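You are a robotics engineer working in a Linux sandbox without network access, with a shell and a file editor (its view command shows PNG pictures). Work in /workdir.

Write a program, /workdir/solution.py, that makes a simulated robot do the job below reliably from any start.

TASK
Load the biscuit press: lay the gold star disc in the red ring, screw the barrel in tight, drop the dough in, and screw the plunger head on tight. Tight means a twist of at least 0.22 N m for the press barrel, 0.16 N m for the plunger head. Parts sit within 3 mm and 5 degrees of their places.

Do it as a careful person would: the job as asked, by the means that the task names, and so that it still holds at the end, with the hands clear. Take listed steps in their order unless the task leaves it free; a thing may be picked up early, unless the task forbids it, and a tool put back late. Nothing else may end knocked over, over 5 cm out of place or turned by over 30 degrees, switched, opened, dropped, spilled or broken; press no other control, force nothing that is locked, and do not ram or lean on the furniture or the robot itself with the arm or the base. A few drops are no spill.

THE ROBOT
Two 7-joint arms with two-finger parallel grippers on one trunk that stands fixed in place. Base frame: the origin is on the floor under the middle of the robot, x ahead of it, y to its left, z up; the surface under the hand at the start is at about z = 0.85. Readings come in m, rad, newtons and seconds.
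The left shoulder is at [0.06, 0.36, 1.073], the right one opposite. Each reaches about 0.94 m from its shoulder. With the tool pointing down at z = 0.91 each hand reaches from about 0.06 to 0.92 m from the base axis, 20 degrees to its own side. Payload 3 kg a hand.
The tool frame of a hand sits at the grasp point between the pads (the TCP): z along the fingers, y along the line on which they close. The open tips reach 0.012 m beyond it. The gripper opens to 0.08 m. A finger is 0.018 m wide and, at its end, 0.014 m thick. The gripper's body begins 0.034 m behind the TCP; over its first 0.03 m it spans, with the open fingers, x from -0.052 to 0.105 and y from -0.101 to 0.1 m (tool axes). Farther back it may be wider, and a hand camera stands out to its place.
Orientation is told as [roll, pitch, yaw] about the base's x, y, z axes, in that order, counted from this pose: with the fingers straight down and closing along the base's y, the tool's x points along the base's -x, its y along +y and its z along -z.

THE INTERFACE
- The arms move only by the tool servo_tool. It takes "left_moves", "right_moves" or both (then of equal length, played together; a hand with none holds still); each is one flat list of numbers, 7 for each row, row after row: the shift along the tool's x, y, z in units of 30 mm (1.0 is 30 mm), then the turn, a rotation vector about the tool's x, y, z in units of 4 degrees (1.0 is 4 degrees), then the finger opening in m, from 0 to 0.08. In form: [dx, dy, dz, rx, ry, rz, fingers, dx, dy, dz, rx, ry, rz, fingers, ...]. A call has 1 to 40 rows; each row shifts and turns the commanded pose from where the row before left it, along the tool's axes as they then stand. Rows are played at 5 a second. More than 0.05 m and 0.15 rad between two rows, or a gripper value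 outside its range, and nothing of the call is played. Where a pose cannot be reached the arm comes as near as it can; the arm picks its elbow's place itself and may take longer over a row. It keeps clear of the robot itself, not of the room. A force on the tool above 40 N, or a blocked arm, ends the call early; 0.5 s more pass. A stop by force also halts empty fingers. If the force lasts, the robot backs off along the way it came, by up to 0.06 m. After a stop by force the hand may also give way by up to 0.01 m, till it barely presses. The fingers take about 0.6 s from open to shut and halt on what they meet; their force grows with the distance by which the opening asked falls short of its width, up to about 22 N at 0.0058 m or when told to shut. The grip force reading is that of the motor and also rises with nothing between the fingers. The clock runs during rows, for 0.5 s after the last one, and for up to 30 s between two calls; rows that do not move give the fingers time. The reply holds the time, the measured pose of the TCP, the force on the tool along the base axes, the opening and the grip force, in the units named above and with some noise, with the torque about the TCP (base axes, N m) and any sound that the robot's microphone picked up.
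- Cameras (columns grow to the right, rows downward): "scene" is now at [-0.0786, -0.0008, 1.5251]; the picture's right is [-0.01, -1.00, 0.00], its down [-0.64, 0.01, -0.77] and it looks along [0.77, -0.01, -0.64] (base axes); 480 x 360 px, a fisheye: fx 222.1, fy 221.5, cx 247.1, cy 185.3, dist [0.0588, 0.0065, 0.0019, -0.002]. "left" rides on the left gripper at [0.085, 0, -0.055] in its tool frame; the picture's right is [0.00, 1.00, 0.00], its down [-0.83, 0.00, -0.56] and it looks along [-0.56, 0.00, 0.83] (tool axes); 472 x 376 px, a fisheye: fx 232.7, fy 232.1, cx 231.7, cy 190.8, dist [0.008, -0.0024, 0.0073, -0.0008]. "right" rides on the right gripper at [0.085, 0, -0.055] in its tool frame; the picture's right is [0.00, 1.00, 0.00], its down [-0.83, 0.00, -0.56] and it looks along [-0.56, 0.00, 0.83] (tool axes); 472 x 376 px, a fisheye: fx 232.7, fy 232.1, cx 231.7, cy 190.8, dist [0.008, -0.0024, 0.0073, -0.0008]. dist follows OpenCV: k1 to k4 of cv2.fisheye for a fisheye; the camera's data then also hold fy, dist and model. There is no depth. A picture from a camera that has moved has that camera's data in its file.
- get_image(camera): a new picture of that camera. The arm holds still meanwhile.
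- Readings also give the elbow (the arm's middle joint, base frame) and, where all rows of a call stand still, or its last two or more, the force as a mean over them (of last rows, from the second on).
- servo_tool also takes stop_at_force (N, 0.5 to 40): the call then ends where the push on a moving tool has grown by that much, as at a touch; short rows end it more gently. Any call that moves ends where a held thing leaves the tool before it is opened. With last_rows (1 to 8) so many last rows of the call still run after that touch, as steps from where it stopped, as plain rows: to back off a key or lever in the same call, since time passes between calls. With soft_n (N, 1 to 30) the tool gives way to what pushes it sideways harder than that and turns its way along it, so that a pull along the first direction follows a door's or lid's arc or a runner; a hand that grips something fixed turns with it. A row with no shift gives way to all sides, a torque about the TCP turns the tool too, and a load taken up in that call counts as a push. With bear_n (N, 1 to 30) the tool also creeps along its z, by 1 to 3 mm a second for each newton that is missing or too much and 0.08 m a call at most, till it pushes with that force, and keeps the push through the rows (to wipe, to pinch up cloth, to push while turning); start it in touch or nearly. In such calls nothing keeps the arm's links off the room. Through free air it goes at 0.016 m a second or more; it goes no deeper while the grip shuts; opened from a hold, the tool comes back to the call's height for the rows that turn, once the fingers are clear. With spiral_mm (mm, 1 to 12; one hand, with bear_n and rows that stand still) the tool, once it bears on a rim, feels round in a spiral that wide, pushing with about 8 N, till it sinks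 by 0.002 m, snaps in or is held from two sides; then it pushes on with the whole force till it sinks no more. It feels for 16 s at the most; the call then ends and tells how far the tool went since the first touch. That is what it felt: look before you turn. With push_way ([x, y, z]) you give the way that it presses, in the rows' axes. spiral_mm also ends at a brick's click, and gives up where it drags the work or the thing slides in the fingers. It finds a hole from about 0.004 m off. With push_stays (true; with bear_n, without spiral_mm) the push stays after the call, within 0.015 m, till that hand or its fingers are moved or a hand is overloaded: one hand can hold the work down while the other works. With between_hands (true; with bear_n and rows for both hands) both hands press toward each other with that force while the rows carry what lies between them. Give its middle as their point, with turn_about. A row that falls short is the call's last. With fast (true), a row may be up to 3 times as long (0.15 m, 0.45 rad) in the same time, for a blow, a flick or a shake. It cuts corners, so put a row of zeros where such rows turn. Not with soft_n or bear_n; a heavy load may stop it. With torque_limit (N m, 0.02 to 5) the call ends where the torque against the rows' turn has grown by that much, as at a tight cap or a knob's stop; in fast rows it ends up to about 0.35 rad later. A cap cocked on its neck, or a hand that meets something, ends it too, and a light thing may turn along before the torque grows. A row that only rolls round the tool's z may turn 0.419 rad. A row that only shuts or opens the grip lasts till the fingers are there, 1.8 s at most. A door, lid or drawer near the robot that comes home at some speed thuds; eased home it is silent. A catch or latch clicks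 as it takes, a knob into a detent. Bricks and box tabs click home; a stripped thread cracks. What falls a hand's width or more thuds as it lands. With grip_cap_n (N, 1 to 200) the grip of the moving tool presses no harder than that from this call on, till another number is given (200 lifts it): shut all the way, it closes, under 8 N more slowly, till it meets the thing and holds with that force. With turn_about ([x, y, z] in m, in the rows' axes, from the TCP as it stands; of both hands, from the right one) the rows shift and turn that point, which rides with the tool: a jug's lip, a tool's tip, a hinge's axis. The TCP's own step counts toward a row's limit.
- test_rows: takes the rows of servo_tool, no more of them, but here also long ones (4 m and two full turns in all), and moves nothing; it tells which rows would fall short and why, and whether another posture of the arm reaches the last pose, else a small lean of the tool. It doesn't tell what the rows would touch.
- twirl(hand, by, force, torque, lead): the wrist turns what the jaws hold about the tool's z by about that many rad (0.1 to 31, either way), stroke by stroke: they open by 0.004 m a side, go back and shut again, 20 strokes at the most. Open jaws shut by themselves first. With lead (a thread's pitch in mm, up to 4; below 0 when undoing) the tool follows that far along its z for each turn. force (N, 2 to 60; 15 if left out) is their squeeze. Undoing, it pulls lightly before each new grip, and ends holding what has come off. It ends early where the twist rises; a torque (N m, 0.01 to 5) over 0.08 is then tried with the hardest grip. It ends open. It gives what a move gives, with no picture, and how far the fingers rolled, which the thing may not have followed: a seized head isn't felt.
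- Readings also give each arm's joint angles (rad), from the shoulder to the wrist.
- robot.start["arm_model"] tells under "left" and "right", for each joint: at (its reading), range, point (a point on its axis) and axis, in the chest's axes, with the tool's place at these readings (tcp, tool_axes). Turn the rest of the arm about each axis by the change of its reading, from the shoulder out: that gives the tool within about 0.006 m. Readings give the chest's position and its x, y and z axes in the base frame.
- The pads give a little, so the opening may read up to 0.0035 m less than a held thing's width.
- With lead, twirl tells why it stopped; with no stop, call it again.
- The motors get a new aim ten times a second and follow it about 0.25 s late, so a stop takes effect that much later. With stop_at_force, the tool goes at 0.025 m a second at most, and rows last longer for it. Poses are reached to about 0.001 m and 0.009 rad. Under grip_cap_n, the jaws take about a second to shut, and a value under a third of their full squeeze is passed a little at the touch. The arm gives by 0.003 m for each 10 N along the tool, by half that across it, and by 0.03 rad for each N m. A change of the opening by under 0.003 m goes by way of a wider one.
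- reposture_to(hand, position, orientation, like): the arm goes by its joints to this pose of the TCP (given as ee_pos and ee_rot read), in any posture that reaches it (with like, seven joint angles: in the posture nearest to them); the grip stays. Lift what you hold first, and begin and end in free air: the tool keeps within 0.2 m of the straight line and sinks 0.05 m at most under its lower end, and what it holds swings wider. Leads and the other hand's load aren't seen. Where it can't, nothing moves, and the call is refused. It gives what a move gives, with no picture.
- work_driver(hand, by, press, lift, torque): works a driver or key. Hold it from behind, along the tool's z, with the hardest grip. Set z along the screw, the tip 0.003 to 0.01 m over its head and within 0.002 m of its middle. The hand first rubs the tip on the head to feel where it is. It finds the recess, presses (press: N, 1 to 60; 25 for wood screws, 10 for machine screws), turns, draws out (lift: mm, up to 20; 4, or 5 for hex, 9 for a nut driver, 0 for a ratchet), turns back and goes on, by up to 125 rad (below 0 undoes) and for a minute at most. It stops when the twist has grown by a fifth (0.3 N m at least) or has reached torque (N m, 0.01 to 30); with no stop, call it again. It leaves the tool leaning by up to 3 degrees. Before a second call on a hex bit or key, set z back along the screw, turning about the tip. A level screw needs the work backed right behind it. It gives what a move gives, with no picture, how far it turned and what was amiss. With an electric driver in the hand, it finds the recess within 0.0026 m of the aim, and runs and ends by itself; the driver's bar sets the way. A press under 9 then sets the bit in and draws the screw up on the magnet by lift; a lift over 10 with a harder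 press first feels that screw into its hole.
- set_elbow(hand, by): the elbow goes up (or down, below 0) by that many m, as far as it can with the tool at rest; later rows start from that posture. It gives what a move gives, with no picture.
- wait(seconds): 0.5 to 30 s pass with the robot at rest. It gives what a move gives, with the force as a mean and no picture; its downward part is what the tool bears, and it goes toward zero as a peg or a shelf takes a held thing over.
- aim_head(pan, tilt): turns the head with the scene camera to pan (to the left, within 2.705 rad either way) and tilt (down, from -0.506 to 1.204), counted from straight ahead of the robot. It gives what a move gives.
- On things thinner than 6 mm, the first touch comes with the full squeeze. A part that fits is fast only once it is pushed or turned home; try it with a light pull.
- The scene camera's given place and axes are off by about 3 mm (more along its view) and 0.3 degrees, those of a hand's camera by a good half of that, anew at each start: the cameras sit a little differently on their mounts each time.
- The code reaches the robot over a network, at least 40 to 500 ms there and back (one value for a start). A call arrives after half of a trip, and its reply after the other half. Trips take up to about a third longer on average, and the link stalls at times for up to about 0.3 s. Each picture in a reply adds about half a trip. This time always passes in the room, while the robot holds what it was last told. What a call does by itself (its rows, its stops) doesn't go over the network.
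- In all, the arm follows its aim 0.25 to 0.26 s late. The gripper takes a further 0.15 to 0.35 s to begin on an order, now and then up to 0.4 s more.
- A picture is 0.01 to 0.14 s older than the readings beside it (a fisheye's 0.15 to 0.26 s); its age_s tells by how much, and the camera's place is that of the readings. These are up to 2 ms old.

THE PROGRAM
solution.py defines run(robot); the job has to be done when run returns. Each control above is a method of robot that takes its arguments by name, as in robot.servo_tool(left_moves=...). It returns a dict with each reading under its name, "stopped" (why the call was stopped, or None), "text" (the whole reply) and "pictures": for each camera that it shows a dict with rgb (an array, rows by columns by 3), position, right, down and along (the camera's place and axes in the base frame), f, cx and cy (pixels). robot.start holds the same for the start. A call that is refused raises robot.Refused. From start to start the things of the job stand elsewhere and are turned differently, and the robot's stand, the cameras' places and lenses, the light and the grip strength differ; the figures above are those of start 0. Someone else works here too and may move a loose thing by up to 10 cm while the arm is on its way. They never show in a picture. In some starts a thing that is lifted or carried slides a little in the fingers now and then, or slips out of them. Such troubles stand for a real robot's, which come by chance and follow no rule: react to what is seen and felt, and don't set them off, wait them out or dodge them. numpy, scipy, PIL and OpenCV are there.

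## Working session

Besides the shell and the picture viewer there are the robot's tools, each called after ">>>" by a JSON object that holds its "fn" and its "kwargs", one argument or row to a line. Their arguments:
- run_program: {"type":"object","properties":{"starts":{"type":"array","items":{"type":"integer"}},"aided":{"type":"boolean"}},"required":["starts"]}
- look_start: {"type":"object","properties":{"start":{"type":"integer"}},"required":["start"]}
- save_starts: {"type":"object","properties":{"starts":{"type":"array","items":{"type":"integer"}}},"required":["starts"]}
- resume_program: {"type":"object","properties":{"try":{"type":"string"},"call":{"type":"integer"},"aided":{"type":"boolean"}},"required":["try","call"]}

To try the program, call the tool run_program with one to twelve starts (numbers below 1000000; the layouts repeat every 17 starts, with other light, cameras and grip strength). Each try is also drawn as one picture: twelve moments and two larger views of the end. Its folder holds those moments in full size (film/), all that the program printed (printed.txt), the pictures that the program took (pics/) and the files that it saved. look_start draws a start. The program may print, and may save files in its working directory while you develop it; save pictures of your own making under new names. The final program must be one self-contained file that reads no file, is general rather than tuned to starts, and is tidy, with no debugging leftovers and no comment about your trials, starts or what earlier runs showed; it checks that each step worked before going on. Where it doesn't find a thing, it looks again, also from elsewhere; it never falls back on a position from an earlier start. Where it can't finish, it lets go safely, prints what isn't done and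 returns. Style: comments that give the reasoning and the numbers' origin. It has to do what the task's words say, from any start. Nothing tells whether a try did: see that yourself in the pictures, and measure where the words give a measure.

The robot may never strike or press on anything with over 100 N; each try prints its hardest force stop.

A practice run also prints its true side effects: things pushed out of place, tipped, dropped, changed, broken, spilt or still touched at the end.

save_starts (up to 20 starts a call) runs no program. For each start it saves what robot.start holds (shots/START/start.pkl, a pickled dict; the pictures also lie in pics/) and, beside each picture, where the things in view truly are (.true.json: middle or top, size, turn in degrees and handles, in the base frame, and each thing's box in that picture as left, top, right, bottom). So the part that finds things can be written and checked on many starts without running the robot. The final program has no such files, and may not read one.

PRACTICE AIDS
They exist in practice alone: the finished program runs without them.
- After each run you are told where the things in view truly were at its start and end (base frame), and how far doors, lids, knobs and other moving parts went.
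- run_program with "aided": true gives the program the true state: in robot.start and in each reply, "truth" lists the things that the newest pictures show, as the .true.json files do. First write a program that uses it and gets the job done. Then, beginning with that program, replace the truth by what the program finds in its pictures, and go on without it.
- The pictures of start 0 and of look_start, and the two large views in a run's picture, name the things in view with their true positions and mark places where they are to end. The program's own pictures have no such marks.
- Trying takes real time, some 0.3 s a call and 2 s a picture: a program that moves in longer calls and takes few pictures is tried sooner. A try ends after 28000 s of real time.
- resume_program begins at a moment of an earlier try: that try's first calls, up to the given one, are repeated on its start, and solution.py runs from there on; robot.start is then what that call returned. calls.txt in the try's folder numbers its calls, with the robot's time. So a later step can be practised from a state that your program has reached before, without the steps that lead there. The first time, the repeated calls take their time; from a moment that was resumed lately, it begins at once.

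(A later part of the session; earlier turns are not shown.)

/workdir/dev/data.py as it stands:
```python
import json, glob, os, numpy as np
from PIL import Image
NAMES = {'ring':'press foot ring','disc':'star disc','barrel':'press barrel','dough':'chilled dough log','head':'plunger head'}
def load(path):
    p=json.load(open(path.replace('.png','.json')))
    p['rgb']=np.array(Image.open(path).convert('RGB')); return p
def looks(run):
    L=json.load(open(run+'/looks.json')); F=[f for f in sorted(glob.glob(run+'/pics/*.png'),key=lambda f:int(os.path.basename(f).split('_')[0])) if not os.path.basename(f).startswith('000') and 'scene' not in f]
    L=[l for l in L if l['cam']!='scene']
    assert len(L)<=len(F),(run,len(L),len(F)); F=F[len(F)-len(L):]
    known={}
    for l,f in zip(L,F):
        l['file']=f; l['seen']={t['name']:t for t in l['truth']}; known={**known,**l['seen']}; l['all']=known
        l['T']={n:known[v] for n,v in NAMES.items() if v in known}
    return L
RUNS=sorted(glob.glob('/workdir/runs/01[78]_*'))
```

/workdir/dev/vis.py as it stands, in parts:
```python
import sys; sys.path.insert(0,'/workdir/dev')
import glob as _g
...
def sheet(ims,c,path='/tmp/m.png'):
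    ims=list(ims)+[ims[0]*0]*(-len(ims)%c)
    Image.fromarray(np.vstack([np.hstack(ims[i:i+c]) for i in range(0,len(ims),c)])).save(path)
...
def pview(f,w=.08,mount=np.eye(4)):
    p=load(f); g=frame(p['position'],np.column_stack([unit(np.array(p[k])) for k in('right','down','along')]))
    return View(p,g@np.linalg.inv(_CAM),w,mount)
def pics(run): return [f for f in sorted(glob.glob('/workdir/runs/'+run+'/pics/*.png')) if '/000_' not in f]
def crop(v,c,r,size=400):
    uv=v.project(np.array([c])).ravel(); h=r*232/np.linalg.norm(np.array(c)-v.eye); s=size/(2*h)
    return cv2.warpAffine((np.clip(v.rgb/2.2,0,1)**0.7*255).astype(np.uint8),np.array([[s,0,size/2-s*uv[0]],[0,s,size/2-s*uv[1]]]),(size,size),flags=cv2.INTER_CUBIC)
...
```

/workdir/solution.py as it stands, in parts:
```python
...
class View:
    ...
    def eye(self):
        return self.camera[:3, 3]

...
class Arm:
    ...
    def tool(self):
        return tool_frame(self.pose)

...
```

```bash
cd /workdir; cmp solution.py runs/046_start300/solution.py && cmp solution.py /tmp/final_v3.py && echo same; grep -n -i "open(\|trial\|start [0-9]\|earlier run\|debug\|truth\|_log\|TODO" solution.py; ls runs/046_start300/film | head -20; cd dev; cat > /tmp/v.py <<'EOF'
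import sys; sys.path.insert(0,'/workdir/dev')
from vis import *
END={300:(.554,-.192),301:(.54,.194),302:(.568,-.156),303:(.6,.18),304:(.605,.122),305:(.596,-.131),306:(.626,.058),307:(.604,.136),308:(.658,-.021),309:(.658,.023),310:(.566,.034),311:(.645,-.081)}
rows=[]
for s,xy in END.items():
    P=pics('046_start%d'%s); P.sort(key=lambda f:int(f.split('/')[-1].split('_')[0]))
    V=[pview(f) for f in P]; xy=np.array(xy)
    # the look straight down the barrel: camera over the press, at travel height
    k=[i for i,v in enumerate(V) if np.linalg.norm(v.eye[:2]-xy)<.03 and abs(v.tool[2,3]-1.03)<.01 and i>len(V)/2][-1]
    # the look after the disc was let go: hand over the ring, about 5 cm up
    j=[i for i,v in enumerate(V) if np.linalg.norm(v.tool[:2,3]-xy)<.055 and .93<v.tool[2,3]<.96 and i<k][-1]
    ims=[crop(V[j],np.r_[V[j].tool[:2,3],.865],.06,250),crop(V[k],np.r_[V[k].eye[:2],.95],.04,250),crop(V[-1],np.r_[xy,.98],.07,250)]
    ims=[im.copy() for im in ims]; cv2.putText(ims[0],str(s),(5,22),0,.7,(0,255,0),2); rows+=ims
sheet(rows,6)
EOF
python /tmp/v.py
```

```text
same
00_0s.png
01_40s.png
02_65s.png
03_91s.png
04_127s.png
05_164s.png
06_197s.png
07_256s.png
08_323s.png
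09_403s.png
10_504s.png
11_628s.png
```

View /tmp/m.png

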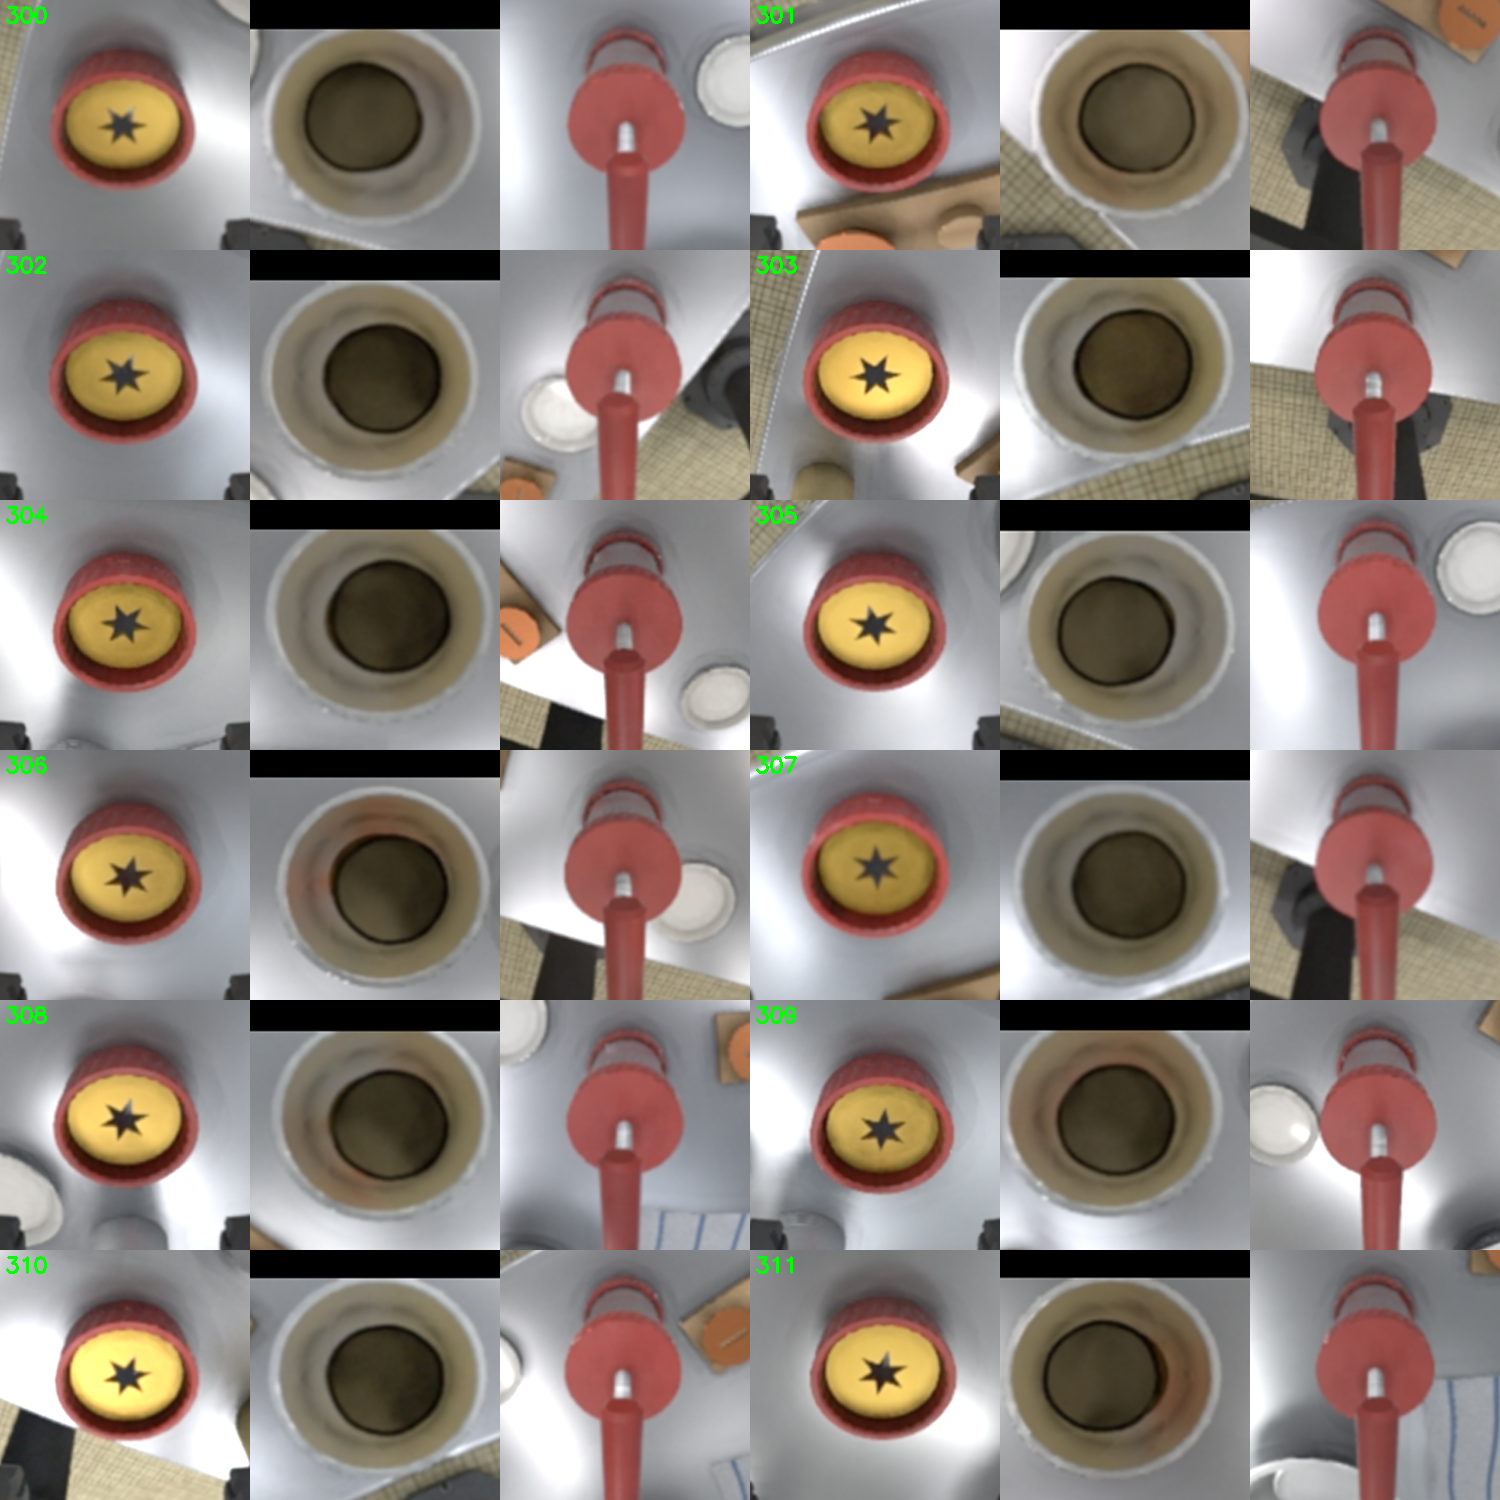

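View /workdir/runs/046_start307/film.png

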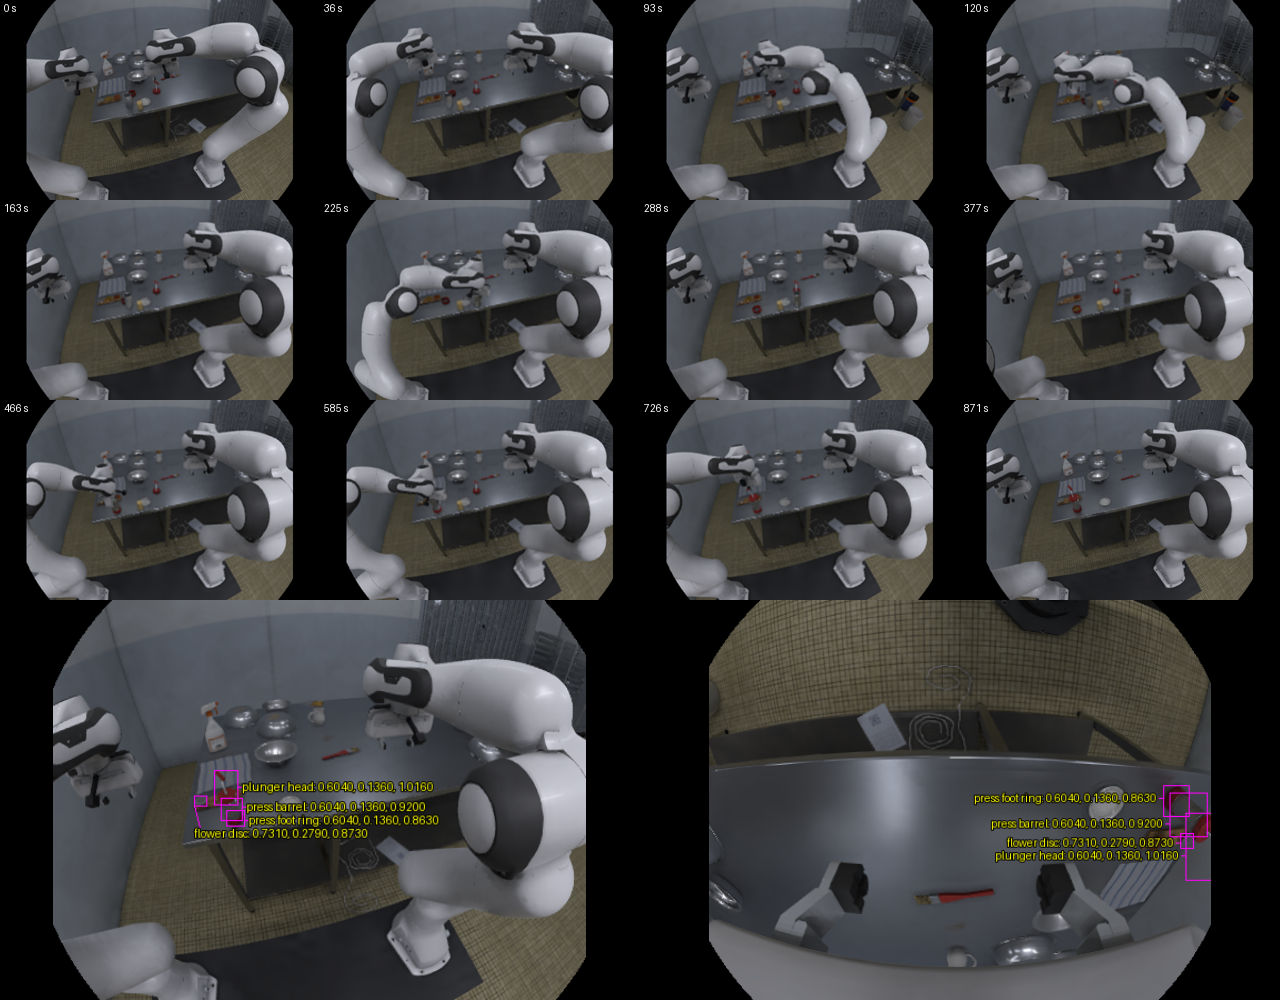

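```bash
cd /workdir && cmp solution.py /tmp/final_v3.py && echo same && python3 -m py_compile solution.py && echo compiles && wc -l solution.py && grep -nE "open\(|imread|imwrite|np\.load|np\.save|pickle|truth|start0|TODO|debug" solution.py; ls -dt tries/* runs/* 2>/dev/null | head -15
```

```text
same
compiles
1675 solution.py
runs/046_start307
runs/046_start302
runs/046_start308
runs/046_start303
runs/046_start304
runs/046_start306
runs/046_start305
runs/046_start300
runs/046_start311
runs/046_start310
runs/046_start309
runs/046_start301
runs/045_start205
runs/045_start203
runs/045_start201
```

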